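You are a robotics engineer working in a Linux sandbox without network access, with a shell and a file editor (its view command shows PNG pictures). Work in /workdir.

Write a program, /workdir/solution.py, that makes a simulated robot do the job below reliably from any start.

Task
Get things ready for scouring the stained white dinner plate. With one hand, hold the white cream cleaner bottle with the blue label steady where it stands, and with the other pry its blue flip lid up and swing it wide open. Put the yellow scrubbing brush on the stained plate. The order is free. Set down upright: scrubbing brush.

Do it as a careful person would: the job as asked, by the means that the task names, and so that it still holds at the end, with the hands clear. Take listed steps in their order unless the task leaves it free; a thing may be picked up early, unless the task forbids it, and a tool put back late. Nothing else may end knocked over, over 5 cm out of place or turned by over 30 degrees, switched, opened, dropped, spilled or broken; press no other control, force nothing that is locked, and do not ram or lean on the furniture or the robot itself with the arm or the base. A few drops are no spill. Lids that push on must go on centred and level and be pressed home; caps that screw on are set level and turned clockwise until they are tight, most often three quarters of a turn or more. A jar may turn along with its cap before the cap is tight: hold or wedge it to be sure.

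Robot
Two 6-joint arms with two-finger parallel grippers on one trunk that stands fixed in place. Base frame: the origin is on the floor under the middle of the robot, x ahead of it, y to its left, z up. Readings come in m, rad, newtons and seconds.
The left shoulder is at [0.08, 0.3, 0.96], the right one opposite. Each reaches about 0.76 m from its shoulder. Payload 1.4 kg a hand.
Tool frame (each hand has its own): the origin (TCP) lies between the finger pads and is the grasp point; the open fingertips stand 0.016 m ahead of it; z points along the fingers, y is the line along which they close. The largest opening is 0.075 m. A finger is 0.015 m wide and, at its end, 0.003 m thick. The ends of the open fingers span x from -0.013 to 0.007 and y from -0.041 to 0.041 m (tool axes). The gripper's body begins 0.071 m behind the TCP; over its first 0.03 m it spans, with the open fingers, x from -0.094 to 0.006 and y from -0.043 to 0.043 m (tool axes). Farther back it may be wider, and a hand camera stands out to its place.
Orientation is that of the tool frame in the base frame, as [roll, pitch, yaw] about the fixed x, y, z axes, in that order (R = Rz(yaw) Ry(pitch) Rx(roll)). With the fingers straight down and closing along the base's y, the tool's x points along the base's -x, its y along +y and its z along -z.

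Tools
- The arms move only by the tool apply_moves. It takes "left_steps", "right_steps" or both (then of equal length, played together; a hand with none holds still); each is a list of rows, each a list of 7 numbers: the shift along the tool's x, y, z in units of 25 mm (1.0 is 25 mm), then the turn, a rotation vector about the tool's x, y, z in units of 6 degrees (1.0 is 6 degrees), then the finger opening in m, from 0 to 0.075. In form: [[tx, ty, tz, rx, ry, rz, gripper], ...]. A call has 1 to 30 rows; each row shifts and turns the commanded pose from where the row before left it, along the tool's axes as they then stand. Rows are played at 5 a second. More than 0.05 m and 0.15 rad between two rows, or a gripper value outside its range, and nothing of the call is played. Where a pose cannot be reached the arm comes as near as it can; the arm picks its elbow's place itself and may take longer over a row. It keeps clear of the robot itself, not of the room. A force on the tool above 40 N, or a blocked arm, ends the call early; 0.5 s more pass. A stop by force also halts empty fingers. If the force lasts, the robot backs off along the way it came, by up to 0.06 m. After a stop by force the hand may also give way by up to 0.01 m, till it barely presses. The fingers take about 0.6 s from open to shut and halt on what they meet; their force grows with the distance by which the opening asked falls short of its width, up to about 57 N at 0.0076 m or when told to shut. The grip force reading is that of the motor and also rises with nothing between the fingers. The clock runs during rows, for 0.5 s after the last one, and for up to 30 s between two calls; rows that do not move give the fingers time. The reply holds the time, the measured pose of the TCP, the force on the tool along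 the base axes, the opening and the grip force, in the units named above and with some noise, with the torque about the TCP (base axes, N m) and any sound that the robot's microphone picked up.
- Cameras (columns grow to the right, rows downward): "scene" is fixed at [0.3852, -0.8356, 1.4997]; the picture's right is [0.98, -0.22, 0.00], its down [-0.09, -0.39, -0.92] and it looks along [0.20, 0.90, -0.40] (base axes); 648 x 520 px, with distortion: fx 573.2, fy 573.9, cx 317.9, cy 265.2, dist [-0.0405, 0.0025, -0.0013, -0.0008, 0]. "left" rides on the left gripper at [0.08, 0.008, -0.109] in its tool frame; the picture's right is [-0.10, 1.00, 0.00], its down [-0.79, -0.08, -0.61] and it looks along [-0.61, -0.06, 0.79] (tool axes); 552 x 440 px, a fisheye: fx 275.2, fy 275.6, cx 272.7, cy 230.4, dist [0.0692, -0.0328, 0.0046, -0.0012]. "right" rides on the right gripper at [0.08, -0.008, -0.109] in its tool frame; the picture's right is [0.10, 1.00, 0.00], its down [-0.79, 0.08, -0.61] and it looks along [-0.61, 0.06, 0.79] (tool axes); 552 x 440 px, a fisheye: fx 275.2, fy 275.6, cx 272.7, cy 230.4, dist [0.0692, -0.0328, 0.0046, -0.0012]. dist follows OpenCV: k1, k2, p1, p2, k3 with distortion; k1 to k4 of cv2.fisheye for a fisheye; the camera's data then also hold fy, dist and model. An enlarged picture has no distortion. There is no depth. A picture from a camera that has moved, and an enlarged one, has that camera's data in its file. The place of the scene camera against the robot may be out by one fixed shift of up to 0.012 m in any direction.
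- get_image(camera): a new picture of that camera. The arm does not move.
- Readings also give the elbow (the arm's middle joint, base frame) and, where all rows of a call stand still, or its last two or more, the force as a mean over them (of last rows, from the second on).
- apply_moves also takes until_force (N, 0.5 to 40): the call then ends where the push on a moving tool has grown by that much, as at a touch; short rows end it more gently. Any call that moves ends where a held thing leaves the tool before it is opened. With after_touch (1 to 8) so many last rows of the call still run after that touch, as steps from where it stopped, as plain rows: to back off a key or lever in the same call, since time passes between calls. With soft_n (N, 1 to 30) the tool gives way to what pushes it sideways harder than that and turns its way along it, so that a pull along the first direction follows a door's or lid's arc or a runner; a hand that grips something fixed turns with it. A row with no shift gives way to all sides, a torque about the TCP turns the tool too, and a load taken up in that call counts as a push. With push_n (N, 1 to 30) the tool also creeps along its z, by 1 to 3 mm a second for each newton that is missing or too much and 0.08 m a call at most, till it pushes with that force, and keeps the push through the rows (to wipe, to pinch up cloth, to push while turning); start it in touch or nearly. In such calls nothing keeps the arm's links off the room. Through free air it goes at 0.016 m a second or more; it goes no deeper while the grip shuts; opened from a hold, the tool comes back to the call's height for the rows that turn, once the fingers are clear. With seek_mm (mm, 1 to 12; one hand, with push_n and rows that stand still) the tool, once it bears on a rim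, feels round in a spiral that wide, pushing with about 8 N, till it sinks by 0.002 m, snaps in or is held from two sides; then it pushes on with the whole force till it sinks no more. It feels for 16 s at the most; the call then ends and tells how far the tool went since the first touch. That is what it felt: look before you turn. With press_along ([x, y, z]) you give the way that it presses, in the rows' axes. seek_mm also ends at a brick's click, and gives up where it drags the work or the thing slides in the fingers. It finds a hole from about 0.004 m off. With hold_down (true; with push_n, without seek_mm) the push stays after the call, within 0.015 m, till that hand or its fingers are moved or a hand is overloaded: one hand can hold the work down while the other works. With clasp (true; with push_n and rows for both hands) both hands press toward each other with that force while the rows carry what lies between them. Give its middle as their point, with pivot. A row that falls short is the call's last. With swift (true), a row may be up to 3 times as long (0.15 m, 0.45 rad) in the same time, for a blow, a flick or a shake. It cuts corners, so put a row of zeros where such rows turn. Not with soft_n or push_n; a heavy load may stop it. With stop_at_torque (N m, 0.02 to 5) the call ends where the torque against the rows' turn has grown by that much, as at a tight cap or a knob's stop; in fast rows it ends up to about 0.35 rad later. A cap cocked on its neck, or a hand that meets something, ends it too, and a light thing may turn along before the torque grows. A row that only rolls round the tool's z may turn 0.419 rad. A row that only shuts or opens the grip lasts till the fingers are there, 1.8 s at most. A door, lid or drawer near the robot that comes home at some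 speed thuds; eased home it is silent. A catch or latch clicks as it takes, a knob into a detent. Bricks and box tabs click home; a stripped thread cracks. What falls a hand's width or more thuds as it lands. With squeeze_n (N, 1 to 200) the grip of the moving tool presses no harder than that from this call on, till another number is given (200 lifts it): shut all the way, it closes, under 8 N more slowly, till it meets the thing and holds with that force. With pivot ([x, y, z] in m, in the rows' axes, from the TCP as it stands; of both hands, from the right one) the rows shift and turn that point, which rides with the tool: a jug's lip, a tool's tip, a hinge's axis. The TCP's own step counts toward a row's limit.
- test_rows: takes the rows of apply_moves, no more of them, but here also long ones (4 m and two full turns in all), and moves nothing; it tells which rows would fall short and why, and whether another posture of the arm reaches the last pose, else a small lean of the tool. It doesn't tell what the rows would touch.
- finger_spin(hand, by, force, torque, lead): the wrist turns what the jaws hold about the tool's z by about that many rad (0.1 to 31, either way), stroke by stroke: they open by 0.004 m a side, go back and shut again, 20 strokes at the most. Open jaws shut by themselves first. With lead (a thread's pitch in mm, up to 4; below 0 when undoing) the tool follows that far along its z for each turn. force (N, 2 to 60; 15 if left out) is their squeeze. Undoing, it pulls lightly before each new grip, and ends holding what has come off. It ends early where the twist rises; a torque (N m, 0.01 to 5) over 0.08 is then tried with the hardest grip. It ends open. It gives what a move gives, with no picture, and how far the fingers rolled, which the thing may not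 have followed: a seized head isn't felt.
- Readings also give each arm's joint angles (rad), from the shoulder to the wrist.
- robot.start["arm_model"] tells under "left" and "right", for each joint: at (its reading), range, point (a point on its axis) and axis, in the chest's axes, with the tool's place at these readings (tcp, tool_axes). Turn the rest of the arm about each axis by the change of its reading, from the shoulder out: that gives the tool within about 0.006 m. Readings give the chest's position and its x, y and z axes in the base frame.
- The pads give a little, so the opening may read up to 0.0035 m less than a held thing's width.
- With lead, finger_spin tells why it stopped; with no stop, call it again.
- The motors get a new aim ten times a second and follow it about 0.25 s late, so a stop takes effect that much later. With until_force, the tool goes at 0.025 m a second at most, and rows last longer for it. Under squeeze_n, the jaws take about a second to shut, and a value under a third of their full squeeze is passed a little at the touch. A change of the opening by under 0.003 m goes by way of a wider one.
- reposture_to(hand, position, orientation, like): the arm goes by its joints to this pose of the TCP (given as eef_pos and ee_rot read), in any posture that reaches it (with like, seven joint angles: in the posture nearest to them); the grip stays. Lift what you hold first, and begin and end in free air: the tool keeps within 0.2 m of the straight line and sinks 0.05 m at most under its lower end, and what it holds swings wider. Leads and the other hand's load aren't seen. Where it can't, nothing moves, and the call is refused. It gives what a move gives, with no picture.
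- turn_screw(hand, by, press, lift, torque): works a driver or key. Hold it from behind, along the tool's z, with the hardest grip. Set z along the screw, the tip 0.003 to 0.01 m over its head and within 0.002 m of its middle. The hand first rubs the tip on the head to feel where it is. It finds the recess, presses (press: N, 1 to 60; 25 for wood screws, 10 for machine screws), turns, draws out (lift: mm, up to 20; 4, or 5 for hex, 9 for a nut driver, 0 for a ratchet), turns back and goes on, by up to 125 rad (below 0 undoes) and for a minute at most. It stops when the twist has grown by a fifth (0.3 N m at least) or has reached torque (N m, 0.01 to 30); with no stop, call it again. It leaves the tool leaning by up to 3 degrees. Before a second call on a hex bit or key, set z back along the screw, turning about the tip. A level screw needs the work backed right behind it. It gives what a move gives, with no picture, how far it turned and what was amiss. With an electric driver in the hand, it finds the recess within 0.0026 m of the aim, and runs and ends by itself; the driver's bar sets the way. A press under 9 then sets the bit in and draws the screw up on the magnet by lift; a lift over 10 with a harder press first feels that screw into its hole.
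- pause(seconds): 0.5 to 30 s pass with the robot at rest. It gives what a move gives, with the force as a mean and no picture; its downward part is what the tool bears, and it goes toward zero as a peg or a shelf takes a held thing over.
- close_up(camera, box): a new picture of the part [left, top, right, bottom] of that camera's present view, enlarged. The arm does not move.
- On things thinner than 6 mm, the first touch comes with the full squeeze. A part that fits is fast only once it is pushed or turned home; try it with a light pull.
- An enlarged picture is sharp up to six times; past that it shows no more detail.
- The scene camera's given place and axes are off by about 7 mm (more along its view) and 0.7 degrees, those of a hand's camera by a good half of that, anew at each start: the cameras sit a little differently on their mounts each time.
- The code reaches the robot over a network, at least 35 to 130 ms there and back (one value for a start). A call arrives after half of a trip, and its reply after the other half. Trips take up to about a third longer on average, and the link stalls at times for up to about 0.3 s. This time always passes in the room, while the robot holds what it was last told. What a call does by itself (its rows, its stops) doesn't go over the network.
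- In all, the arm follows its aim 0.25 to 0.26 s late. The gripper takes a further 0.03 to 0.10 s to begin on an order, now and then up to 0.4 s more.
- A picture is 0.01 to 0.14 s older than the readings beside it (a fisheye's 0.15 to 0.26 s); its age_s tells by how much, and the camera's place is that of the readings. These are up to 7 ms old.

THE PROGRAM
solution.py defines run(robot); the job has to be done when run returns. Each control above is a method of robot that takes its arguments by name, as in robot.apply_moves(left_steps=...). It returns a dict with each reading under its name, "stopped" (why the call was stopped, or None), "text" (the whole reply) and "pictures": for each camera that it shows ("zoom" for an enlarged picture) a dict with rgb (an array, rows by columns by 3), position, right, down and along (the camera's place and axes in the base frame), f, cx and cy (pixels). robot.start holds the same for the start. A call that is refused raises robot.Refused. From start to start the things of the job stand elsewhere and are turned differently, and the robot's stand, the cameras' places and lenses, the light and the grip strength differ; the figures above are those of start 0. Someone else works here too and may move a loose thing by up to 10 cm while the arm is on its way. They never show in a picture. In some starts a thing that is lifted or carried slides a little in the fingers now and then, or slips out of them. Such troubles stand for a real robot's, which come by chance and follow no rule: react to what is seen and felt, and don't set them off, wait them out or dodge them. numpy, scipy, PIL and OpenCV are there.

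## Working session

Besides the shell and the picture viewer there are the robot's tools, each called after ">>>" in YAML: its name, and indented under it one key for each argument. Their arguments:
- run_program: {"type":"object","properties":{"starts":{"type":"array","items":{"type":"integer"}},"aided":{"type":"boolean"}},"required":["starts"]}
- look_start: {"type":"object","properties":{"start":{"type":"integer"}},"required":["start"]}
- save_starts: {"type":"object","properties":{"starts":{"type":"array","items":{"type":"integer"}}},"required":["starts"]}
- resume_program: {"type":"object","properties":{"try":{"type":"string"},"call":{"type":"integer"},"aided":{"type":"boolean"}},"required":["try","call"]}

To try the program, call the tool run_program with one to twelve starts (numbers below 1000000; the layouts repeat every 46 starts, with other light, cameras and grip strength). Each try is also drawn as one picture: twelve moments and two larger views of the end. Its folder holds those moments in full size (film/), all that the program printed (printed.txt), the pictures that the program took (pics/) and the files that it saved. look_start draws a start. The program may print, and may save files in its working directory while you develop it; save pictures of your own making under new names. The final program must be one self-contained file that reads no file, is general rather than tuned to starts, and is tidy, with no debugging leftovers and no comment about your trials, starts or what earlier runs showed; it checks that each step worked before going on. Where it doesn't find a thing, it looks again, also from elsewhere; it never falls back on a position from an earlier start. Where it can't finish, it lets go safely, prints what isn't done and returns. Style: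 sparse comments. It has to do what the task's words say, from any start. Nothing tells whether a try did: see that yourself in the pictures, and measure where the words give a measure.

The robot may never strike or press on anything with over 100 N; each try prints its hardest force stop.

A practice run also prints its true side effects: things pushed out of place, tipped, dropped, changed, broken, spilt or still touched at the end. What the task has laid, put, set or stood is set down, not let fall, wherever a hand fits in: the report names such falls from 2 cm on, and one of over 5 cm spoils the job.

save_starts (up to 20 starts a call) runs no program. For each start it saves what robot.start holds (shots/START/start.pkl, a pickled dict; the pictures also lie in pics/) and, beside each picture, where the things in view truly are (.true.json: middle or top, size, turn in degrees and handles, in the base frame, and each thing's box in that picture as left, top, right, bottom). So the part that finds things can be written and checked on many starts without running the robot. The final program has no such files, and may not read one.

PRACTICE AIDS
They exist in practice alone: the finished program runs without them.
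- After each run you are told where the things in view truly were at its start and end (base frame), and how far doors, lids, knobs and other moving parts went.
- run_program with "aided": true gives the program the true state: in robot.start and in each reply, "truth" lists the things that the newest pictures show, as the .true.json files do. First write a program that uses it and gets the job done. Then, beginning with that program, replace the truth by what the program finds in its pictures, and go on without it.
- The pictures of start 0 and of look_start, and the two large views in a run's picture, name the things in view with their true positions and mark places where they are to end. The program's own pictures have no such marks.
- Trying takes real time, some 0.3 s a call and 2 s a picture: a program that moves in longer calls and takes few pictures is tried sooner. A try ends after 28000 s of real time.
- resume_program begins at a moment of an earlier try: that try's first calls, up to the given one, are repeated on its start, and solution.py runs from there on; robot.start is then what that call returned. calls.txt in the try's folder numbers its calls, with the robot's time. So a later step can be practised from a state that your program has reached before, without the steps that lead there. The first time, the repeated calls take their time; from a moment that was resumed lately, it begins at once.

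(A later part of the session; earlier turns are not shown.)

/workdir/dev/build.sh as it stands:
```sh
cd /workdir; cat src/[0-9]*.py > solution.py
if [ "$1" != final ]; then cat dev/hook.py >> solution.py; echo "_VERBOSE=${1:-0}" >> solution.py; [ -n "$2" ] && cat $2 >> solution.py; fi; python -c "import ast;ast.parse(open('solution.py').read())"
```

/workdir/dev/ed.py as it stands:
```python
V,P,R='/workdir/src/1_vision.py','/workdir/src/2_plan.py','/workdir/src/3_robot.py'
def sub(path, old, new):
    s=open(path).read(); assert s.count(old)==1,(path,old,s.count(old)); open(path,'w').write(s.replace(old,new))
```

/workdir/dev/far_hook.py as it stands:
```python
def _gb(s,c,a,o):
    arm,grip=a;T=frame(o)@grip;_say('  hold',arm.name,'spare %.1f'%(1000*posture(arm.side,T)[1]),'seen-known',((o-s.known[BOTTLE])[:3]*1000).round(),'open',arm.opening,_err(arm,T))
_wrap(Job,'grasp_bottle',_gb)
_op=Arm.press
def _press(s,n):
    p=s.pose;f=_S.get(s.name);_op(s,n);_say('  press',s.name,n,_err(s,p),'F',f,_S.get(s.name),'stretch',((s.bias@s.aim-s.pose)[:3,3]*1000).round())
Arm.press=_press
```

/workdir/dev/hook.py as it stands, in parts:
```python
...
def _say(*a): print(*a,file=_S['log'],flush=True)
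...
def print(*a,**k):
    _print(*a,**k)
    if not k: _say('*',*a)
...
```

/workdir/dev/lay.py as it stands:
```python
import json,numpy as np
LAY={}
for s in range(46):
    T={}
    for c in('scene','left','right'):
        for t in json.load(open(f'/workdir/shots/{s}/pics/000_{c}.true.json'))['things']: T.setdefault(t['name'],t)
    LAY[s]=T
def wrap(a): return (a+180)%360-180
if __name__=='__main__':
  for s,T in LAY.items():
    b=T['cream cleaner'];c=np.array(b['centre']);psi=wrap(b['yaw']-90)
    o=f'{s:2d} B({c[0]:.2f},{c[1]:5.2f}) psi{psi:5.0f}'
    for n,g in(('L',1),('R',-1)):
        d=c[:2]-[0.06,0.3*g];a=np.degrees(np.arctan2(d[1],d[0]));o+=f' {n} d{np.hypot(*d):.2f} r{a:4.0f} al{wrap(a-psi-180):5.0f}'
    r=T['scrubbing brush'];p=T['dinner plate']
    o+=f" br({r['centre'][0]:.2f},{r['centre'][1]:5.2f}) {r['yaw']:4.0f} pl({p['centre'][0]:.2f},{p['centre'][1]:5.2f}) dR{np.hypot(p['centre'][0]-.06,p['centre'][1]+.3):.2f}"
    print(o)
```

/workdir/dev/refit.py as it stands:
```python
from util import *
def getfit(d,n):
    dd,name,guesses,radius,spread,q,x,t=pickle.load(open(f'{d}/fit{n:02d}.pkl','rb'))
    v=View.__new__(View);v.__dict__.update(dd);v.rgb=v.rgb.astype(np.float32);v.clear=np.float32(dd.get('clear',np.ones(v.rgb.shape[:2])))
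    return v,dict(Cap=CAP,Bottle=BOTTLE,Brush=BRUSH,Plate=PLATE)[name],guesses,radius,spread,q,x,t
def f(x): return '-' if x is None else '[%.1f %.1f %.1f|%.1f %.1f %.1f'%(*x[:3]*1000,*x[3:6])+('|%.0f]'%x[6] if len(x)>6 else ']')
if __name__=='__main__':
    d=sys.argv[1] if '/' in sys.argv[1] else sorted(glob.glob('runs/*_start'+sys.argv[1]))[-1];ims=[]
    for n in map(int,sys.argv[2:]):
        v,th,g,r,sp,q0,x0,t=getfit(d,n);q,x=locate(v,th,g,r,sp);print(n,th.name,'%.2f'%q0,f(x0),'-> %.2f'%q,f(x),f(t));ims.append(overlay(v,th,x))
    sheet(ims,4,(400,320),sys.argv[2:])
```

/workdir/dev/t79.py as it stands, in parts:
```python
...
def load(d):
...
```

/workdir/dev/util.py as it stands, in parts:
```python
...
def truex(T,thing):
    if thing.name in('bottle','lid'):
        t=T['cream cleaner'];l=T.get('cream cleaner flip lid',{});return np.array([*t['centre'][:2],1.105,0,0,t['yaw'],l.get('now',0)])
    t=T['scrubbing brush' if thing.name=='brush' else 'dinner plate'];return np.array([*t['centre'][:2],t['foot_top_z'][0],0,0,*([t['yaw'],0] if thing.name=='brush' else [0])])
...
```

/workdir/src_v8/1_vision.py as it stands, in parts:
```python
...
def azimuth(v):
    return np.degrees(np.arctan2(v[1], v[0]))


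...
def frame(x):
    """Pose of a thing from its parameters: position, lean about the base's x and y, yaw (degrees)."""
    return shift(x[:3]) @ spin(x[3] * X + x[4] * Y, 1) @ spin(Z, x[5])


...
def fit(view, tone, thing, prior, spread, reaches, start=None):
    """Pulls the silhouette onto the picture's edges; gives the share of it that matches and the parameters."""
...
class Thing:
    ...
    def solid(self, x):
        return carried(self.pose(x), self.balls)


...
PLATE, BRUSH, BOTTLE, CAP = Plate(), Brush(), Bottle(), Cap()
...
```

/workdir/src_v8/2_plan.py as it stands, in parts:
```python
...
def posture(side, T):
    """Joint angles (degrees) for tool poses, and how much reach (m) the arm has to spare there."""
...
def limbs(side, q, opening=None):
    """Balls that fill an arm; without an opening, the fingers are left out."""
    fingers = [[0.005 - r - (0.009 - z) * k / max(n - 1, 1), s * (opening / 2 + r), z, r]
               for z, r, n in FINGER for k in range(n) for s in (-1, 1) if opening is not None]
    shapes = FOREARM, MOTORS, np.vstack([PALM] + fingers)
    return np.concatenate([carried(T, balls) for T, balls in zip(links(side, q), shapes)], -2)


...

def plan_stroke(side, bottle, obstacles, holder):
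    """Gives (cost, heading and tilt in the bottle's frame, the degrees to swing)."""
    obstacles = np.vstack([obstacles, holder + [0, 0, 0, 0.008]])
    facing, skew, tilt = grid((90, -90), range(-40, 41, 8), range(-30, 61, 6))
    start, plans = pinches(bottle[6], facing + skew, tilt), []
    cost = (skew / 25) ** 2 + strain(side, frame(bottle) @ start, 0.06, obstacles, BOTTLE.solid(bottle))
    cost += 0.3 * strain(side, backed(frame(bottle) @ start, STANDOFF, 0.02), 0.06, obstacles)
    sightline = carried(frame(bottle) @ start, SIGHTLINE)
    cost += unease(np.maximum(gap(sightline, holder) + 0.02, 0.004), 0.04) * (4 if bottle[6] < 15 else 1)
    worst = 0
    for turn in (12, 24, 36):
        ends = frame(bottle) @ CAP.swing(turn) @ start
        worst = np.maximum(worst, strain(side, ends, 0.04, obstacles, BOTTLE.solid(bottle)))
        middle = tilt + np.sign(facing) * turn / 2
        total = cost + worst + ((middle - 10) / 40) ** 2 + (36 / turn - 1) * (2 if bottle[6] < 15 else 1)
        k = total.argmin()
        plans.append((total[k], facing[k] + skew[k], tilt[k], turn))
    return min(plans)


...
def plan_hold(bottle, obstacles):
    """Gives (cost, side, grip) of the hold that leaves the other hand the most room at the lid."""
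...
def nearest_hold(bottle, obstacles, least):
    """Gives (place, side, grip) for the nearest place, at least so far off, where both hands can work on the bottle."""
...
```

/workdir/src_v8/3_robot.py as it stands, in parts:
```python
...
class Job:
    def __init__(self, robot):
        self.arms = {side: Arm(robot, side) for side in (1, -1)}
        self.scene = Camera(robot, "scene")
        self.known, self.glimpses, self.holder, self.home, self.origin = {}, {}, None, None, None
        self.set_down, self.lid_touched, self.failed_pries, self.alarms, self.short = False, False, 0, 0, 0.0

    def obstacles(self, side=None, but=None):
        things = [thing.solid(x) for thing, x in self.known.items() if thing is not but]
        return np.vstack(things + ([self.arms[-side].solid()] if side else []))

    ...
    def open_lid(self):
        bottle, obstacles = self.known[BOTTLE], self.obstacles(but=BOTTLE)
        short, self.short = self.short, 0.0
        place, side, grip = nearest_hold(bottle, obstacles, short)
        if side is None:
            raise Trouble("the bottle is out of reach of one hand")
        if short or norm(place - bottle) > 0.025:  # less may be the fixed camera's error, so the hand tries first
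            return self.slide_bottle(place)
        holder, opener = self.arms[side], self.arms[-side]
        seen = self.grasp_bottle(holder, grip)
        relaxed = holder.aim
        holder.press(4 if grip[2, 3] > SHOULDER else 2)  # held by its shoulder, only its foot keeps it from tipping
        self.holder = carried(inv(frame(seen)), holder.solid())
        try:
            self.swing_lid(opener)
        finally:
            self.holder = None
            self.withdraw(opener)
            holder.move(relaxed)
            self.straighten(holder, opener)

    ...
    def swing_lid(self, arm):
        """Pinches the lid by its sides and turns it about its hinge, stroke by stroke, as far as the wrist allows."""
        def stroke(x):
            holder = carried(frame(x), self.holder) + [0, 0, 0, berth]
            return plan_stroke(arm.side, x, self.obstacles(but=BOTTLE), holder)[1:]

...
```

View /workdir/dev/m.png

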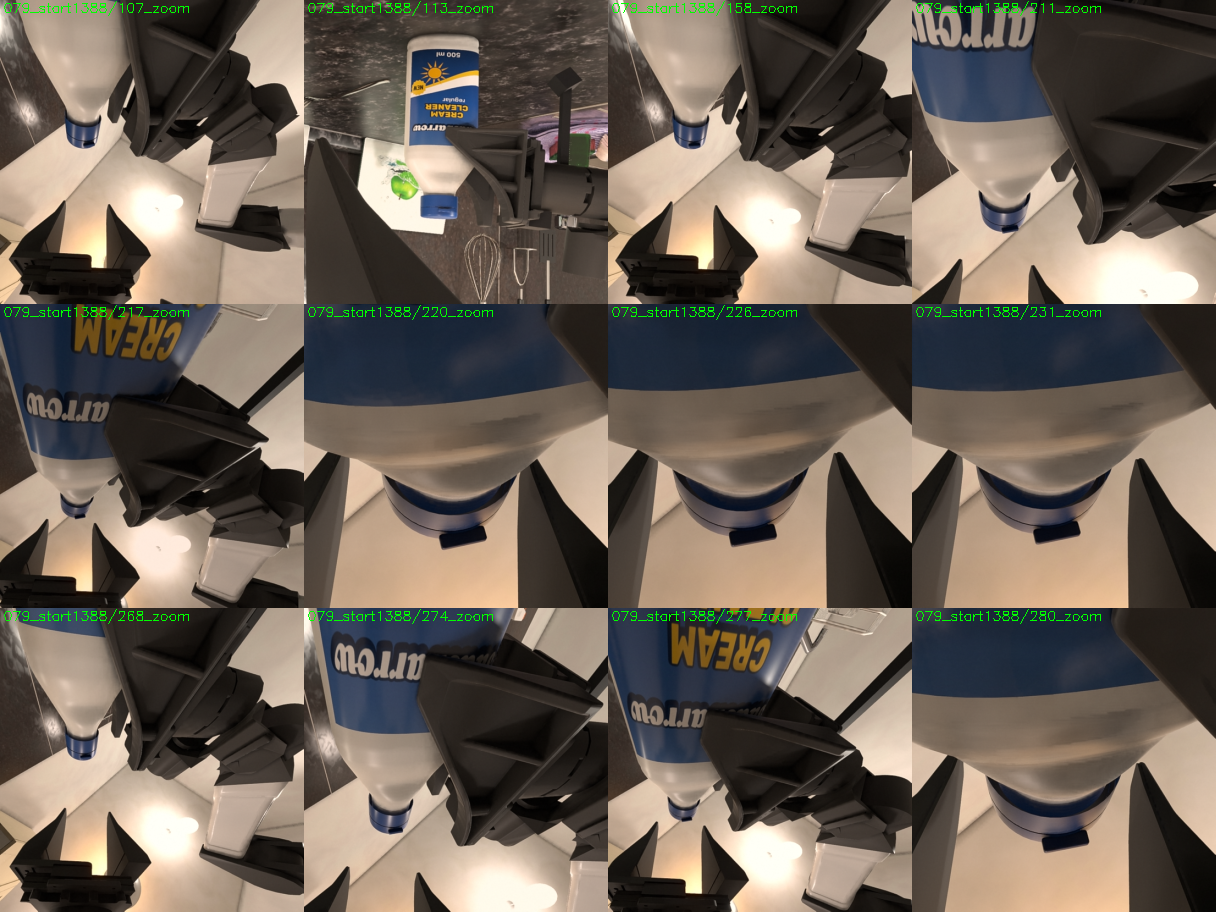

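```bash
cd /workdir && cat > dev/t91.py <<'EOF'
import sys;sys.path.insert(0,'dev')
from refit import *
import re
np.set_printoptions(suppress=True,precision=2,linewidth=200)
rows=[]
for d in sorted(glob.glob('runs/06[5-9]_*')+glob.glob('runs/07[0178]_*')):
    if not glob.glob(d+'/dbg.txt'): continue
    for l in open(d+'/dbg.txt'):
        m=re.match(r'fit(\d+) c\d+ Cap .* H\s*$',l)
        if m:
            dd,name,g,r,sp,q,x,t=pickle.load(open(f'{d}/fit{int(m[1]):02d}.pkl','rb'))
            e=dd['pos']-x[:3];el=np.degrees(np.arcsin(e[2]/norm(e)))
            if t is not None and t[3]<3: rows.append((el,q,abs(t[6]),abs(x[6])-abs(t[6])))
R=np.array(rows)
for lo,hi in((0,5),(5,45),(45,100),(100,151)):
  print('lid',lo,hi)
  for a in range(-75,40,10):
    s=R[(R[:,0]>=a)&(R[:,0]<a+10)&(R[:,2]>=lo)&(R[:,2]<hi)]
    if len(s): print('  el',a,len(s),'q',np.percentile(s[:,1],[0,10,50]),'err',np.percentile(abs(s[:,3]),[50,90,100]))
EOF
python dev/t91.py
```

```text
lid 0 5
  el -65 13 q [0.68 0.69 0.71] err [0.08 0.15 0.16]
  el -55 6 q [0.58 0.65 0.74] err [0.07 0.13 0.15]
  el -45 5 q [0.72 0.75 0.82] err [0.05 0.08 0.1 ]
  el -35 21 q [0.49 0.77 0.85] err [ 0.12 10.35 16.48]
  el -25 104 q [0.46 0.56 0.81] err [ 0.06  5.08 20.96]
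  el -15 137 q [0.31 0.57 0.74] err [0.03 0.16 5.57]
  el -5 54 q [0.69 0.72 0.85] err [0.06 0.16 0.37]
  el 5 8 q [0.68 0.69 0.9 ] err [0.08 0.2  0.22]
lid 5 45
  el -65 6 q [0.68 0.68 0.73] err [2.71 5.55 8.19]
  el -55 9 q [0.65 0.65 0.78] err [3.73 5.94 6.83]
  el -45 19 q [0.7  0.72 0.82] err [ 3.28  7.38 14.26]
  el -35 33 q [0.44 0.6  0.84] err [ 2.55 13.22 27.28]
  el -25 106 q [0.37 0.6  0.71] err [ 2.88 11.64 27.19]
  el -15 72 q [0.45 0.63 0.79] err [ 1.31  4.63 32.7 ]
  el -5 51 q [0.58 0.65 0.84] err [1.12 2.79 7.45]
  el 5 38 q [0.68 0.7  0.84] err [0.93 1.89 7.33]
  el 15 14 q [0.74 0.79 0.84] err [0.38 1.03 2.18]
  el 25 5 q [0.85 0.86 0.87] err [0.55 0.74 0.86]
lid 45 100
  el -65 10 q [0.68 0.68 0.71] err [0.79 1.82 2.79]
  el -55 10 q [0.75 0.78 0.82] err [1.65 3.38 3.73]
  el -45 46 q [0.64 0.73 0.86] err [ 2.23  8.79 14.94]
  el -35 43 q [0.64 0.69 0.79] err [ 1.58  5.7  12.02]
  el -25 146 q [0.61 0.69 0.79] err [ 2.33  6.47 31.86]
  el -15 40 q [0.64 0.66 0.83] err [2.5  5.08 9.83]
  el -5 83 q [0.6  0.68 0.83] err [ 3.01  5.83 10.51]
  el 5 54 q [0.75 0.79 0.89] err [3.4  6.33 7.15]
  el 15 22 q [0.81 0.83 0.87] err [1.9  3.74 5.22]
  el 25 7 q [0.84 0.85 0.91] err [3.06 4.89 5.06]
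lid 100 151
  el -65 41 q [0.53 0.58 0.64] err [ 3.76 13.97 14.62]
  el -55 22 q [0.61 0.63 0.84] err [3.7 4.9 5.5]
  el -45 34 q [0.79 0.82 0.87] err [ 2.44  5.35 14.07]
  el -35 74 q [0.42 0.64 0.84] err [ 3.11 14.98 36.52]
  el -25 188 q [0.55 0.65 0.77] err [ 2.23  5.53 37.04]
  el -15 71 q [0.59 0.71 0.8 ] err [1.65 3.92 9.6 ]
  el -5 120 q [0.55 0.69 0.83] err [2.5  6.17 8.7 ]
  el 5 30 q [0.73 0.76 0.84] err [2.8  7.71 9.99]
  el 15 22 q [0.74 0.78 0.88] err [2.44 5.94 8.91]
  el 25 7 q [0.85 0.88 0.91] err [4.18 5.44 6.5 ]
```

```bash
cd /workdir && cat > dev/t92.py <<'EOF'
import sys;sys.path.insert(0,'dev')
from util import *
from lay import LAY
import time
from multiprocessing import Pool
def one(s):
    T=LAY[s];b=truex(T,BOTTLE);p=truex(T,PLATE);br=np.r_[p[:2],0.908,0,0,10,0]
    ob=np.vstack([PLATE.solid(p),BRUSH.solid(br)])
    place,side,grip=nearest_hold(b,ob,0)
    h=limbs(side,posture(side,frame(place)@grip)[0],0.046)
    o=f'{s:2d} mv{norm(place-b)*1000:.0f} {side:2d} h{azimuth(grip[:3,2]):.0f} z{grip[2,3]*1000:.0f} c{plan_hold(place,ob)[0]:.1f} |'
    a=0
    while a<150:
        c,hd,t,turn=plan_stroke(-side,np.r_[place[:6],a],ob,h);o+=f' {a}:{hd:.0f}/{t:.0f}({c:.1f})';a+=turn
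    return o
if __name__=='__main__':
    for o in Pool(2).map(one,range(46)): print(o)
EOF
python dev/t92.py | tee dev/a.txt | cut -c1-170
```

```text
 0 mv0 -1 h180 z-107 c3.4 | 0:82/18(1.6) 36:82/12(1.1) 72:82/6(1.0) 108:82/0(1.7) 144:90/6(2.8)
 1 mv0 -1 h0 z-107 c3.2 | 0:-90/30(1.7) 36:-90/30(0.8) 72:-82/30(0.7) 108:-82/30(1.3) 144:-82/30(2.7)
 2 mv0 -1 h0 z-89 c3.1 | 0:-90/36(1.4) 36:-98/30(0.9) 72:-90/30(0.7) 108:-90/30(1.1) 144:-90/24(1.9)
 3 mv0 -1 h0 z-107 c3.2 | 0:-90/30(1.7) 36:-90/30(0.9) 72:-82/30(0.7) 108:-82/30(1.3) 144:-82/30(2.7)
 4 mv0 -1 h0 z-107 c5.3 | 0:-82/18(3.0) 36:-74/18(1.9) 72:-74/18(1.5) 108:-74/18(1.9) 144:-74/24(3.0)
 5 mv0 -1 h0 z-89 c2.7 | 0:-98/42(1.2) 36:-90/42(0.7) 72:-90/36(0.7) 108:-82/36(1.1) 144:-90/24(1.9)
 6 mv0  1 h173 z-89 c8.0 | 0:-90/0(4.3) 24:-90/0(3.2) 48:-90/0(2.4) 72:-98/6(1.7) 108:-98/6(1.4) 144:-98/12(1.8)
 7 mv0 -1 h120 z-34 c19.4 | 0:50/18(10.0) 12:50/12(8.4) 36:50/12(5.2) 60:58/6(4.3) 84:58/6(4.0) 108:58/6(4.0) 132:50/6(4.2)
 8 mv0  1 h0 z-89 c6.8 | 0:106/-24(2.3) 36:114/-18(2.4) 60:106/-18(2.7) 84:106/-12(3.4) 96:106/-12(3.8) 108:106/-12(4.2) 120:106/-12(4.9) 132:106/-6(5.4) 144:106/-6(5.6)
 9 mv0 -1 h173 z-89 c5.0 | 0:74/12(1.9) 36:74/6(1.4) 72:74/6(1.0) 108:82/6(1.2) 144:82/6(1.7)
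10 mv0 -1 h0 z-107 c6.2 | 0:-66/24(3.4) 36:-74/18(2.4) 72:-66/18(2.0) 108:-74/12(2.3) 132:-74/12(3.0)
11 mv0 -1 h0 z-89 c3.2 | 0:-98/36(1.3) 36:-98/36(0.8) 72:-90/30(0.8) 108:-90/24(1.2) 144:-90/24(1.9)
12 mv0 -1 h-14 z-89 c9.7 | 0:-98/36(2.5) 36:-98/30(1.8) 72:-98/30(1.6) 108:-90/36(2.2) 144:-90/36(3.9)
13 mv0 -1 h180 z-89 c4.6 | 0:74/0(1.5) 36:74/6(1.1) 72:82/6(1.0) 108:82/6(1.5) 144:82/6(2.1)
14 mv0 -1 h180 z-107 c6.1 | 0:106/12(3.4) 24:98/6(2.3) 48:98/0(2.0) 72:98/0(1.9) 96:98/0(2.0) 120:98/0(2.7) 144:98/6(3.4)
15 mv0 -1 h0 z-107 c3.2 | 0:-98/30(1.6) 36:-98/30(0.9) 72:-90/24(0.8) 108:-82/24(1.4) 144:-90/30(2.7)
16 mv0  1 h180 z-89 c3.1 | 0:-82/30(1.4) 36:-82/30(0.9) 72:-90/30(0.7) 108:-90/30(1.1) 144:-90/24(1.9)
17 mv0  1 h0 z-89 c4.3 | 0:106/-12(1.8) 36:114/-18(1.6) 72:98/0(1.6) 96:106/-6(1.7) 120:106/-6(2.1) 144:106/-6(2.6)
18 mv0 -1 h0 z-89 c2.7 | 0:-98/42(1.2) 36:-90/42(0.7) 72:-90/36(0.7) 108:-90/30(1.1) 144:-90/30(1.9)
19 mv0 -1 h0 z-107 c3.9 | 0:-74/36(2.1) 36:-82/24(1.3) 72:-74/30(0.9) 108:-74/30(1.6) 144:-74/24(2.9)
20 mv0  1 h180 z-89 c3.6 | 0:-74/18(1.8) 36:-82/18(1.2) 72:-82/18(1.0) 108:-90/18(1.2) 144:-90/24(1.9)
21 mv0  1 h173 z-89 c4.5 | 0:-82/12(1.7) 36:-82/12(1.2) 72:-90/12(0.8) 108:-90/18(0.8) 144:-90/18(1.3)
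22 mv0 -1 h0 z-89 c2.9 | 0:-90/36(1.3) 36:-90/36(0.7) 72:-90/36(0.7) 108:-82/36(1.1) 144:-90/24(1.9)
23 mv0 -1 h180 z-89 c4.2 | 0:74/0(1.5) 36:74/0(1.3) 72:82/0(1.1) 108:74/-6(1.5) 144:74/-6(2.2)
24 mv0 -1 h0 z-89 c2.7 | 0:-98/42(1.2) 36:-90/42(0.7) 72:-90/36(0.7) 108:-82/36(1.1) 144:-90/24(1.9)
25 mv0 -1 h-21 z-109 c15.5 | 0:-90/30(1.0) 36:-90/30(0.4) 72:-90/30(0.4) 108:-90/30(0.8) 144:-82/36(1.7)
26 mv0 -1 h0 z-107 c3.2 | 0:-90/30(1.7) 36:-90/30(0.8) 72:-82/30(0.7) 108:-82/30(1.3) 144:-82/30(2.7)
27 mv50 -1 h120 z-34 c14.9 | 0:50/18(7.2) 24:58/18(4.7) 48:58/12(3.5) 72:58/12(3.0) 96:58/12(2.9) 120:58/12(3.0) 144:58/12(3.5)
28 mv0 -1 h180 z-89 c3.6 | 0:74/0(1.5) 36:74/0(1.2) 72:82/0(1.1) 108:74/-6(1.5) 144:74/-6(2.2)
29 mv0  1 h-7 z-89 c6.5 | 0:98/-18(1.9) 36:98/-12(2.0) 60:98/-12(1.8) 84:98/-12(2.1) 108:98/-12(3.0) 132:98/-6(4.2) 144:82/6(4.6)
30 mv0 -1 h0 z-107 c5.6 | 0:-66/30(3.0) 36:-66/24(2.0) 72:-66/24(1.7) 108:-66/24(2.3) 144:-66/24(3.6)
31 mv0 -1 h0 z-107 c3.5 | 0:-90/24(2.0) 36:-82/30(0.9) 72:-82/30(0.7) 108:-82/30(1.3) 144:-82/30(2.7)
32 mv0  1 h180 z-89 c3.1 | 0:-82/30(1.4) 36:-82/30(0.9) 72:-90/30(0.7) 108:-90/30(1.1) 144:-90/24(1.9)
33 mv0 -1 h96 z-34 c19.0 | 0:50/24(9.1) 36:50/24(5.0) 72:50/30(4.8) 96:50/30(4.6) 120:50/24(4.5)
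34 mv0  1 h0 z-89 c7.4 | 0:106/-18(3.1) 24:106/-18(2.6) 48:98/-18(2.8) 72:98/-6(3.3) 84:106/-12(3.5) 96:98/-6(3.7) 108:98/-6(4.0) 120:98/-6(4.2) 132:98/-6(4.5) 144:98/-6(
35 mv0 -1 h14 z-110 c11.6 | 0:-58/12(6.2) 24:-66/6(4.9) 48:-66/0(3.9) 72:-66/0(3.3) 96:-66/0(3.2) 120:-66/0(3.5) 144:-66/0(4.5)
36 mv0 -1 h0 z-89 c3.0 | 0:-90/36(1.4) 36:-98/30(0.9) 72:-90/30(0.7) 108:-82/36(1.1) 144:-90/24(1.9)
37 mv0 -1 h0 z-107 c3.4 | 0:-90/30(1.9) 36:-82/30(0.9) 72:-82/30(0.7) 108:-82/30(1.3) 144:-82/30(2.7)
38 mv0 -1 h48 z-34 c18.2 | 0:-58/12(4.0) 36:-58/12(2.9) 72:-58/12(2.7) 108:-58/6(2.8) 132:-58/6(3.1)
39 mv0 -1 h0 z-89 c2.7 | 0:-98/42(1.2) 36:-90/42(0.7) 72:-90/36(0.7) 108:-82/36(1.1) 144:-90/24(1.9)
40 mv0 -1 h108 z-34 c16.8 | 0:66/24(7.9) 24:58/24(4.3) 48:58/24(3.6) 72:58/24(3.6) 96:50/12(3.5) 132:50/18(3.6)
41 mv0 -1 h0 z-89 c3.5 | 0:-98/24(1.7) 36:-98/24(1.1) 72:-90/24(0.8) 108:-90/24(1.2) 144:-90/24(1.9)
42 mv0  1 h0 z-89 c6.6 | 0:106/-12(2.8) 24:106/-12(2.4) 48:98/-12(2.3) 72:98/-12(2.4) 96:98/-12(2.9) 120:106/-6(3.7) 132:106/-6(3.9) 144:106/-6(4.2)
43 mv0 -1 h0 z-107 c6.2 | 0:-66/24(3.2) 36:-66/24(2.1) 72:-66/24(1.8) 108:-66/24(2.3) 144:-66/24(3.4)
44 mv0 -1 h180 z-89 c3.5 | 0:74/0(1.5) 36:74/0(1.2) 72:82/0(1.1) 108:74/-6(1.5) 144:82/6(2.1)
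45 mv0  1 h180 z-89 c3.7 | 0:-74/12(1.9) 36:-82/18(1.2) 72:-82/18(1.0) 108:-90/24(1.2) 144:-90/24(1.9)
```

```bash
cd /workdir && python - <<'EOF'
import sys;sys.path.insert(0,'dev')
from ed import *
sub(P,'''def plan_stroke(side, bottle, obstacles, holder):
    """Gives (cost, heading and tilt in the bottle's frame, the degrees to swing)."""''','''def plan_stroke(side, bottle, obstacles, holder, shunned=()):
    """Gives (cost, heading and tilt in the bottle's frame, the degrees to swing), away from the shunned directions."""''')
sub(P,'''    worst = 0
''','''    cost += (np.minimum(tilt + 6, 0) / 12) ** 2  # from far below, the bottle's shoulder hides the lid
    cost += sum(3 * np.exp(40 * ((frame(bottle) @ start)[:, :3, 2] @ way - 1)) for way in shunned)
    worst = 0
''')
sub(R,'''        self.known, self.glimpses, self.holder, self.home, self.origin = {}, {}, None, None, None
''','''        self.known, self.glimpses, self.shunned, self.holder, self.home, self.origin = {}, {}, [], None, None, None
''')
sub(R,'''            self.swing_lid(opener)
        finally:''','''            self.swing_lid(opener)
        except Trouble:
            self.shunned.append(opener.aim[:3, 2])
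            raise
        finally:''')
sub(R,'''self.obstacles(but=BOTTLE), holder)[1:]''','''self.obstacles(but=BOTTLE), holder, self.shunned)[1:]''')
EOF
python dev/t92.py > dev/b.txt; diff dev/a.txt dev/b.txt | grep "^[<>]" | cut -c1-260; awk 'length>120{print FILENAME": "FNR": "length}' src/*.py
```

```text
<  8 mv0  1 h0 z-89 c6.8 | 0:106/-24(2.3) 36:114/-18(2.4) 60:106/-18(2.7) 84:106/-12(3.4) 96:106/-12(3.8) 108:106/-12(4.2) 120:106/-12(4.9) 132:106/-6(5.4) 144:106/-6(5.6)
>  8 mv0  1 h0 z-89 c8.1 | 0:106/-12(3.2) 24:114/-18(3.3) 48:106/-6(3.3) 60:98/-6(3.4) 72:106/-12(3.6) 84:106/-12(3.7) 96:106/-12(4.0) 108:106/-12(4.4) 120:106/-6(5.1) 132:106/-6(5.4) 144:106/-6(5.6)
< 17 mv0  1 h0 z-89 c4.3 | 0:106/-12(1.8) 36:114/-18(1.6) 72:98/0(1.6) 96:106/-6(1.7) 120:106/-6(2.1) 144:106/-6(2.6)
> 17 mv0  1 h0 z-89 c4.6 | 0:106/-12(2.0) 36:98/0(1.8) 60:98/0(1.6) 84:106/-6(1.6) 108:106/-6(1.9) 132:106/-6(2.4)
< 29 mv0  1 h-7 z-89 c6.5 | 0:98/-18(1.9) 36:98/-12(2.0) 60:98/-12(1.8) 84:98/-12(2.1) 108:98/-12(3.0) 132:98/-6(4.2) 144:82/6(4.6)
> 29 mv0  1 h0 z-89 c6.9 | 0:106/-12(3.1) 24:106/-12(2.6) 48:98/-12(2.5) 72:98/-12(2.6) 96:98/-12(2.9) 120:106/-6(3.6) 132:106/-6(3.8) 144:106/-6(4.1)
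< 34 mv0  1 h0 z-89 c7.4 | 0:106/-18(3.1) 24:106/-18(2.6) 48:98/-18(2.8) 72:98/-6(3.3) 84:106/-12(3.5) 96:98/-6(3.7) 108:98/-6(4.0) 120:98/-6(4.2) 132:98/-6(4.5) 144:98/-6(4.9)
> 34 mv0  1 h-7 z-89 c8.3 | 0:98/-12(2.9) 24:98/-12(2.7) 48:90/-12(2.7) 72:98/-6(3.1) 84:98/-6(3.2) 96:98/-6(3.5) 108:98/-6(3.8) 120:98/-6(4.1) 132:98/-6(4.5) 144:98/-6(4.8)
< 42 mv0  1 h0 z-89 c6.6 | 0:106/-12(2.8) 24:106/-12(2.4) 48:98/-12(2.3) 72:98/-12(2.4) 96:98/-12(2.9) 120:106/-6(3.7) 132:106/-6(3.9) 144:106/-6(4.2)
> 42 mv0  1 h0 z-89 c6.9 | 0:106/-12(3.1) 24:106/-12(2.7) 48:98/-12(2.5) 72:98/-12(2.6) 96:98/-12(3.1) 120:106/-6(3.7) 132:106/-6(3.9) 144:106/-6(4.2)
```

```bash
cd /workdir && cat >> dev/far_hook.py <<'EOF'
_ps=plan_stroke
def plan_stroke(*a):
    p=_ps(*a)
    if len(a)>4: _say('  stroke %.0f: %.1f h%.0f t%.0f turn %.0f'%(a[1][6],*p))
    return p
EOF
bash dev/build.sh 0 dev/far_hook.py
```

```text
(no output)
```

>>> run_program:
  starts: [1388,1296,1305,1317,1322,1330,1341]
  aided: true

```text
start 1388: the program ran to its end; ended at 376 s after 242 calls; force stops 0; side effects: none; picture: runs/080_start1388/film.png
truly, at the start (base frame, m): cream cleaner middle [0.564, 0.148, 1.003], turned -55.0 degrees; cream cleaner flip lid middle [0.564, 0.148, 1.11], turned to -0.0 degrees (shut 0.0, open 150.0); scrubbing brush middle [0.387, -0.137, 0.942], turned -96.0 degrees; dinner plate middle [0.669, -0.16, 0.912], turned 86.0 degrees; dishwasher power button middle [0.345, 0.28, 0.771], slid to -0.0 (shut 0.0, open 0.002); dishwasher program dial middle [0.336, 0.22, 0.777], turned to 0.0 degrees (shut 0.0, open 240.0); teaspoon middle [0.6, -0.55, 0.907], turned -90.0 degrees; middle cupboard drawer middle [0.556, -0.386, 0.771], slid to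 0.0 (shut 0.0, open 0.473); dishwasher start button middle [0.345, -0.06, 0.771], slid to -0.0 (shut 0.0, open 0.002)
truly, at the end (base frame, m): cream cleaner middle [0.566, 0.146, 1.003], turned -56.0 degrees; cream cleaner flip lid middle [0.598, 0.167, 1.117], turned to 140.5 degrees (shut 0.0, open 150.0); scrubbing brush middle [0.67, -0.164, 0.948], turned -167.0 degrees; dinner plate middle [0.669, -0.16, 0.912], turned 86.0 degrees; dishwasher program dial middle [0.336, 0.22, 0.777], turned to 0.0 degrees (shut 0.0, open 240.0)
truly, parts that move: cream cleaner flip lid turns from 0 (shut) to 150 (open) degrees: -0 at the start, -0 to 144.3 on the way, 140.5 at the end; dishwasher power button slides from 0 (shut) to 2 (open) mm: -0 at the start, -0 to -0 on the way, -0 at the end; dishwasher program dial turns from 0 (shut) to 240 (open) degrees: 0 at the start, 0 to 0 on the way, 0 at the end; middle cupboard drawer slides from 0 (shut) to 473 (open) mm: 0 at the start, 0 to 0 on the way, 0 at the end; dishwasher start button slides from 0 (shut) to 2 (open) mm: -0 at the start, -0 to -0 on the way, -0 at the end

start 1296: the program ran to its end; ended at 387 s after 245 calls; force stops 0; side effects: none; picture: runs/080_start1296/film.png
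truly, at the start (base frame, m): cream cleaner middle [0.564, 0.148, 1.003], turned -55.0 degrees; cream cleaner flip lid middle [0.564, 0.148, 1.11], turned to -0.0 degrees (shut 0.0, open 150.0); scrubbing brush middle [0.387, -0.137, 0.942], turned -96.0 degrees; dinner plate middle [0.669, -0.16, 0.912], turned 86.0 degrees; dishwasher power button middle [0.345, 0.28, 0.771], slid to -0.0 (shut 0.0, open 0.002); dishwasher program dial middle [0.336, 0.22, 0.777], turned to 0.0 degrees (shut 0.0, open 240.0); teaspoon middle [0.6, -0.55, 0.907], turned -90.0 degrees; middle cupboard drawer middle [0.556, -0.386, 0.771], slid to 0.0 (shut 0.0, open 0.473); dishwasher start button middle [0.345, -0.06, 0.771], slid to -0.0 (shut 0.0, open 0.002)
truly, at the end (base frame, m): cream cleaner middle [0.566, 0.147, 1.003], turned -56.0 degrees; cream cleaner flip lid middle [0.599, 0.169, 1.114], turned to 150.0 degrees (shut 0.0, open 150.0); scrubbing brush middle [0.667, -0.165, 0.948], turned -165.0 degrees; dinner plate middle [0.669, -0.16, 0.912], turned 86.0 degrees; dishwasher power button middle [0.345, 0.28, 0.771], slid to -0.0 (shut 0.0, open 0.002); dishwasher program dial middle [0.336, 0.22, 0.777], turned to 0.0 degrees (shut 0.0, open 240.0)
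truly, parts that move: cream cleaner flip lid turns from 0 (shut) to 150 (open) degrees: -0 at the start, -0 to 150 on the way, 150 at the end; dishwasher power button slides from 0 (shut) to 2 (open) mm: -0 at the start, -0 to -0 on the way, -0 at the end; dishwasher program dial turns from 0 (shut) to 240 (open) degrees: 0 at the start, 0 to 0 on the way, 0 at the end; middle cupboard drawer slides from 0 (shut) to 473 (open) mm: 0 at the start, 0 to 0 on the way, 0 at the end; dishwasher start button slides from 0 (shut) to 2 (open) mm: -0 at the start, -0 to -0 on the way, -0 at the end

start 1305: the program ran to its end; ended at 364 s after 244 calls; force stops 0; side effects: none; picture: runs/080_start1305/film.png
truly, at the start (base frame, m): cream cleaner middle [0.458, 0.106, 1.003], turned -31.0 degrees; cream cleaner flip lid middle [0.458, 0.106, 1.11], turned to -0.0 degrees (shut 0.0, open 150.0); scrubbing brush middle [0.54, -0.135, 0.942], turned -45.0 degrees; dinner plate middle [0.77, -0.23, 0.912], turned -90.0 degrees; dishwasher power button middle [0.395, 0.23, 0.771], slid to -0.0 (shut 0.0, open 0.002); dishwasher program dial middle [0.386, 0.17, 0.777], turned to 0.0 degrees (shut 0.0, open 240.0); dishwasher start button middle [0.395, -0.11, 0.771], slid to -0.0 (shut 0.0, open 0.002); middle cupboard drawer middle [0.606, -0.436, 0.771], slid to 0.0 (shut 0.0, open 0.473)
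truly, at the end (base frame, m): cream cleaner middle [0.459, 0.104, 1.003], turned -32.0 degrees; cream cleaner flip lid middle [0.48, 0.137, 1.114], turned to 150.0 degrees (shut 0.0, open 150.0); scrubbing brush middle [0.769, -0.227, 0.948], turned -8.0 degrees; dinner plate middle [0.77, -0.23, 0.912], turned -90.0 degrees; dishwasher program dial middle [0.386, 0.17, 0.777], turned to 0.0 degrees (shut 0.0, open 240.0); dishwasher start button middle [0.395, -0.11, 0.771], slid to -0.0 (shut 0.0, open 0.002)
truly, parts that move: cream cleaner flip lid turns from 0 (shut) to 150 (open) degrees: -0 at the start, -0 to 150 on the way, 150 at the end; dishwasher power button slides from 0 (shut) to 2 (open) mm: -0 at the start, -0 to -0 on the way, -0 at the end; dishwasher program dial turns from 0 (shut) to 240 (open) degrees: 0 at the start, 0 to 0 on the way, 0 at the end; dishwasher start button slides from 0 (shut) to 2 (open) mm: -0 at the start, -0 to -0 on the way, -0 at the end; middle cupboard drawer slides from 0 (shut) to 473 (open) mm: 0 at the start, 0 to 0 on the way, 0 at the end
the right hand was stopped: stopped in row 1 (right hand): the held thing left the tool; the commanded pose is now the measured one

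start 1317: the program ran to its end; ended at 965 s after 628 calls; force stops 0; side effects: none; picture: runs/080_start1317/film.png
truly, at the start (base frame, m): cream cleaner middle [0.519, 0.079, 1.003], turned -21.0 degrees; cream cleaner flip lid middle [0.519, 0.079, 1.11], turned to -0.0 degrees (shut 0.0, open 150.0); scrubbing brush middle [0.384, -0.188, 0.942], turned 170.0 degrees; dinner plate middle [0.659, -0.288, 0.912], turned -98.0 degrees; dishwasher power button middle [0.345, 0.18, 0.771], slid to -0.0 (shut 0.0, open 0.002); dishwasher program dial middle [0.336, 0.12, 0.777], turned to 0.0 degrees (shut 0.0, open 240.0); middle cupboard drawer middle [0.556, -0.486, 0.771], slid to 0.0 (shut 0.0, open 0.473); dishwasher start button middle [0.345, -0.16, 0.771], slid to -0.0 (shut 0.0, open 0.002); teaspoon middle [0.6, -0.65, 0.907], turned -90.0 degrees
truly, at the end (base frame, m): cream cleaner middle [0.522, 0.087, 1.003], turned -20.0 degrees; cream cleaner flip lid middle [0.522, 0.086, 1.11], turned to -0.0 degrees (shut 0.0, open 150.0); scrubbing brush middle [0.663, -0.287, 0.948], turned -178.0 degrees; dinner plate middle [0.659, -0.288, 0.912], turned -98.0 degrees; dishwasher power button middle [0.345, 0.18, 0.771], slid to -0.0 (shut 0.0, open 0.002); dishwasher program dial middle [0.336, 0.12, 0.777], turned to 0.0 degrees (shut 0.0, open 240.0); dishwasher start button middle [0.345, -0.16, 0.771], slid to -0.0 (shut 0.0, open 0.002)
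truly, parts that move: cream cleaner flip lid turns from 0 (shut) to 150 (open) degrees: -0 at the start, -0 to 0.3 on the way, -0 at the end; dishwasher power button slides from 0 (shut) to 2 (open) mm: -0 at the start, -0 to -0 on the way, -0 at the end; dishwasher program dial turns from 0 (shut) to 240 (open) degrees: 0 at the start, 0 to 0 on the way, 0 at the end; middle cupboard drawer slides from 0 (shut) to 473 (open) mm: 0 at the start, 0 to 0 on the way, 0 at the end; dishwasher start button slides from 0 (shut) to 2 (open) mm: -0 at the start, -0 to -0 on the way, -0 at the end
the right hand was stopped: stopped in row 8 (right hand): the held thing left the tool; the commanded pose is now the measured one
the right hand was stopped: stopped in row 12 (right hand): the held thing left the tool; the commanded pose is now the measured one
the right hand does not see the bottle where it was
the right hand was stopped: stopped in row 3 (right hand): the held thing left the tool; the commanded pose is now the measured one
something is in the right hand's way
the right hand was stopped: stopped in row 5 (right hand): the held thing left the tool; the commanded pose is now the measured one
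Not done: the bottle's lid is not wide open.

start 1322: the program ran to its end; ended at 422 s after 276 calls; force stops 0; side effects: none; picture: runs/080_start1322/film.png
truly, at the start (base frame, m): cream cleaner middle [0.588, 0.036, 1.003], turned -30.0 degrees; cream cleaner flip lid middle [0.588, 0.036, 1.11], turned to -0.0 degrees (shut 0.0, open 150.0); scrubbing brush middle [0.582, -0.19, 0.942], turned -98.0 degrees; dinner plate middle [0.77, -0.17, 0.912], turned -90.0 degrees; dishwasher power button middle [0.445, 0.23, 0.771], slid to -0.0 (shut 0.0, open 0.002); dishwasher program dial middle [0.436, 0.17, 0.777], turned to 0.0 degrees (shut 0.0, open 240.0); dishwasher start button middle [0.445, -0.11, 0.771], slid to -0.0 (shut 0.0, open 0.002); middle cupboard drawer middle [0.656, -0.436, 0.771], slid to 0.0 (shut 0.0, open 0.473)
truly, at the end (base frame, m): cream cleaner middle [0.589, 0.032, 1.003], turned -31.0 degrees; cream cleaner flip lid middle [0.609, 0.066, 1.114], turned to 148.2 degrees (shut 0.0, open 150.0); scrubbing brush middle [0.765, -0.168, 0.948], turned -148.0 degrees; dinner plate middle [0.77, -0.17, 0.912], turned -90.0 degrees; dishwasher program dial middle [0.436, 0.17, 0.777], turned to 0.0 degrees (shut 0.0, open 240.0)
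truly, parts that move: cream cleaner flip lid turns from 0 (shut) to 150 (open) degrees: -0 at the start, -0 to 148.2 on the way, 148.2 at the end; dishwasher power button slides from 0 (shut) to 2 (open) mm: -0 at the start, -0 to -0 on the way, -0 at the end; dishwasher program dial turns from 0 (shut) to 240 (open) degrees: 0 at the start, 0 to 0 on the way, 0 at the end; dishwasher start button slides from 0 (shut) to 2 (open) mm: -0 at the start, -0 to -0 on the way, -0 at the end; middle cupboard drawer slides from 0 (shut) to 473 (open) mm: 0 at the start, 0 to 0 on the way, 0 at the end
the brush has been moved

start 1330: the program ran to its end; ended at 290 s after 195 calls; force stops 0; side effects: none; picture: runs/080_start1330/film.png
truly, at the start (base frame, m): cream cleaner middle [0.64, -0.118, 1.003], turned -47.0 degrees; cream cleaner flip lid middle [0.64, -0.118, 1.11], turned to -0.0 degrees (shut 0.0, open 150.0); scrubbing brush middle [0.471, -0.336, 0.942], turned 32.0 degrees; dinner plate middle [0.622, -0.609, 0.912], turned -135.0 degrees; dishwasher program dial middle [0.464, -0.223, 0.777], turned to 0.0 degrees (shut 0.0, open 240.0); dishwasher start button middle [0.272, -0.428, 0.771], slid to -0.0 (shut 0.0, open 0.002); dishwasher power button middle [0.512, -0.187, 0.771], slid to -0.0 (shut 0.0, open 0.002)
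truly, at the end (base frame, m): cream cleaner middle [0.641, -0.12, 1.003], turned -50.0 degrees; cream cleaner flip lid middle [0.671, -0.095, 1.115], turned to 146.9 degrees (shut 0.0, open 150.0); scrubbing brush middle [0.63, -0.614, 0.948], turned -29.0 degrees; dinner plate middle [0.626, -0.611, 0.912], turned -135.0 degrees; dishwasher program dial middle [0.464, -0.223, 0.777], turned to 0.0 degrees (shut 0.0, open 240.0)
truly, parts that move: cream cleaner flip lid turns from 0 (shut) to 150 (open) degrees: -0 at the start, -0 to 146.9 on the way, 146.9 at the end; dishwasher program dial turns from 0 (shut) to 240 (open) degrees: 0 at the start, 0 to 0 on the way, 0 at the end; dishwasher start button slides from 0 (shut) to 2 (open) mm: -0 at the start, -0 to -0 on the way, -0 at the end; dishwasher power button slides from 0 (shut) to 2 (open) mm: -0 at the start, -0 to -0 on the way, -0 at the end; pull nozzle slides from 0 (shut) to 4 (open) mm: -0 at the start, -0 to -0 on the way, -0 at the end

start 1341: the program ran to its end; ended at 608 s after 426 calls; force stops 0; side effects: none; picture: runs/080_start1341/film.png
truly, at the start (base frame, m): cream cleaner middle [0.62, 0.137, 1.003], turned -43.0 degrees; cream cleaner flip lid middle [0.62, 0.137, 1.11], turned to -0.0 degrees (shut 0.0, open 150.0); scrubbing brush middle [0.565, -0.057, 0.942], turned -62.0 degrees; dinner plate middle [0.805, -0.113, 0.912], turned -2.0 degrees; dishwasher power button middle [0.445, 0.23, 0.771], slid to -0.0 (shut 0.0, open 0.002); dishwasher program dial middle [0.436, 0.17, 0.777], turned to 0.0 degrees (shut 0.0, open 240.0); dishwasher start button middle [0.445, -0.11, 0.771], slid to -0.0 (shut 0.0, open 0.002); middle cupboard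 drawer middle [0.656, -0.436, 0.771], slid to 0.0 (shut 0.0, open 0.473)
truly, at the end (base frame, m): cream cleaner middle [0.622, 0.132, 1.003], turned -48.0 degrees; cream cleaner flip lid middle [0.65, 0.157, 1.116], turned to 141.9 degrees (shut 0.0, open 150.0); scrubbing brush middle [0.806, -0.111, 0.948], turned 13.0 degrees; dinner plate middle [0.805, -0.113, 0.912], turned -2.0 degrees; dishwasher power button middle [0.445, 0.23, 0.771], slid to -0.0 (shut 0.0, open 0.002); dishwasher program dial middle [0.436, 0.17, 0.777], turned to 0.0 degrees (shut 0.0, open 240.0)
truly, parts that move: cream cleaner flip lid turns from 0 (shut) to 150 (open) degrees: -0 at the start, -0 to 141.9 on the way, 141.9 at the end; dishwasher power button slides from 0 (shut) to 2 (open) mm: -0 at the start, -0 to -0 on the way, -0 at the end; dishwasher program dial turns from 0 (shut) to 240 (open) degrees: 0 at the start, 0 to 0 on the way, 0 at the end; dishwasher start button slides from 0 (shut) to 2 (open) mm: -0 at the start, -0 to -0 on the way, -0 at the end; middle cupboard drawer slides from 0 (shut) to 473 (open) mm: 0 at the start, 0 to 0 on the way, 0 at the end
```

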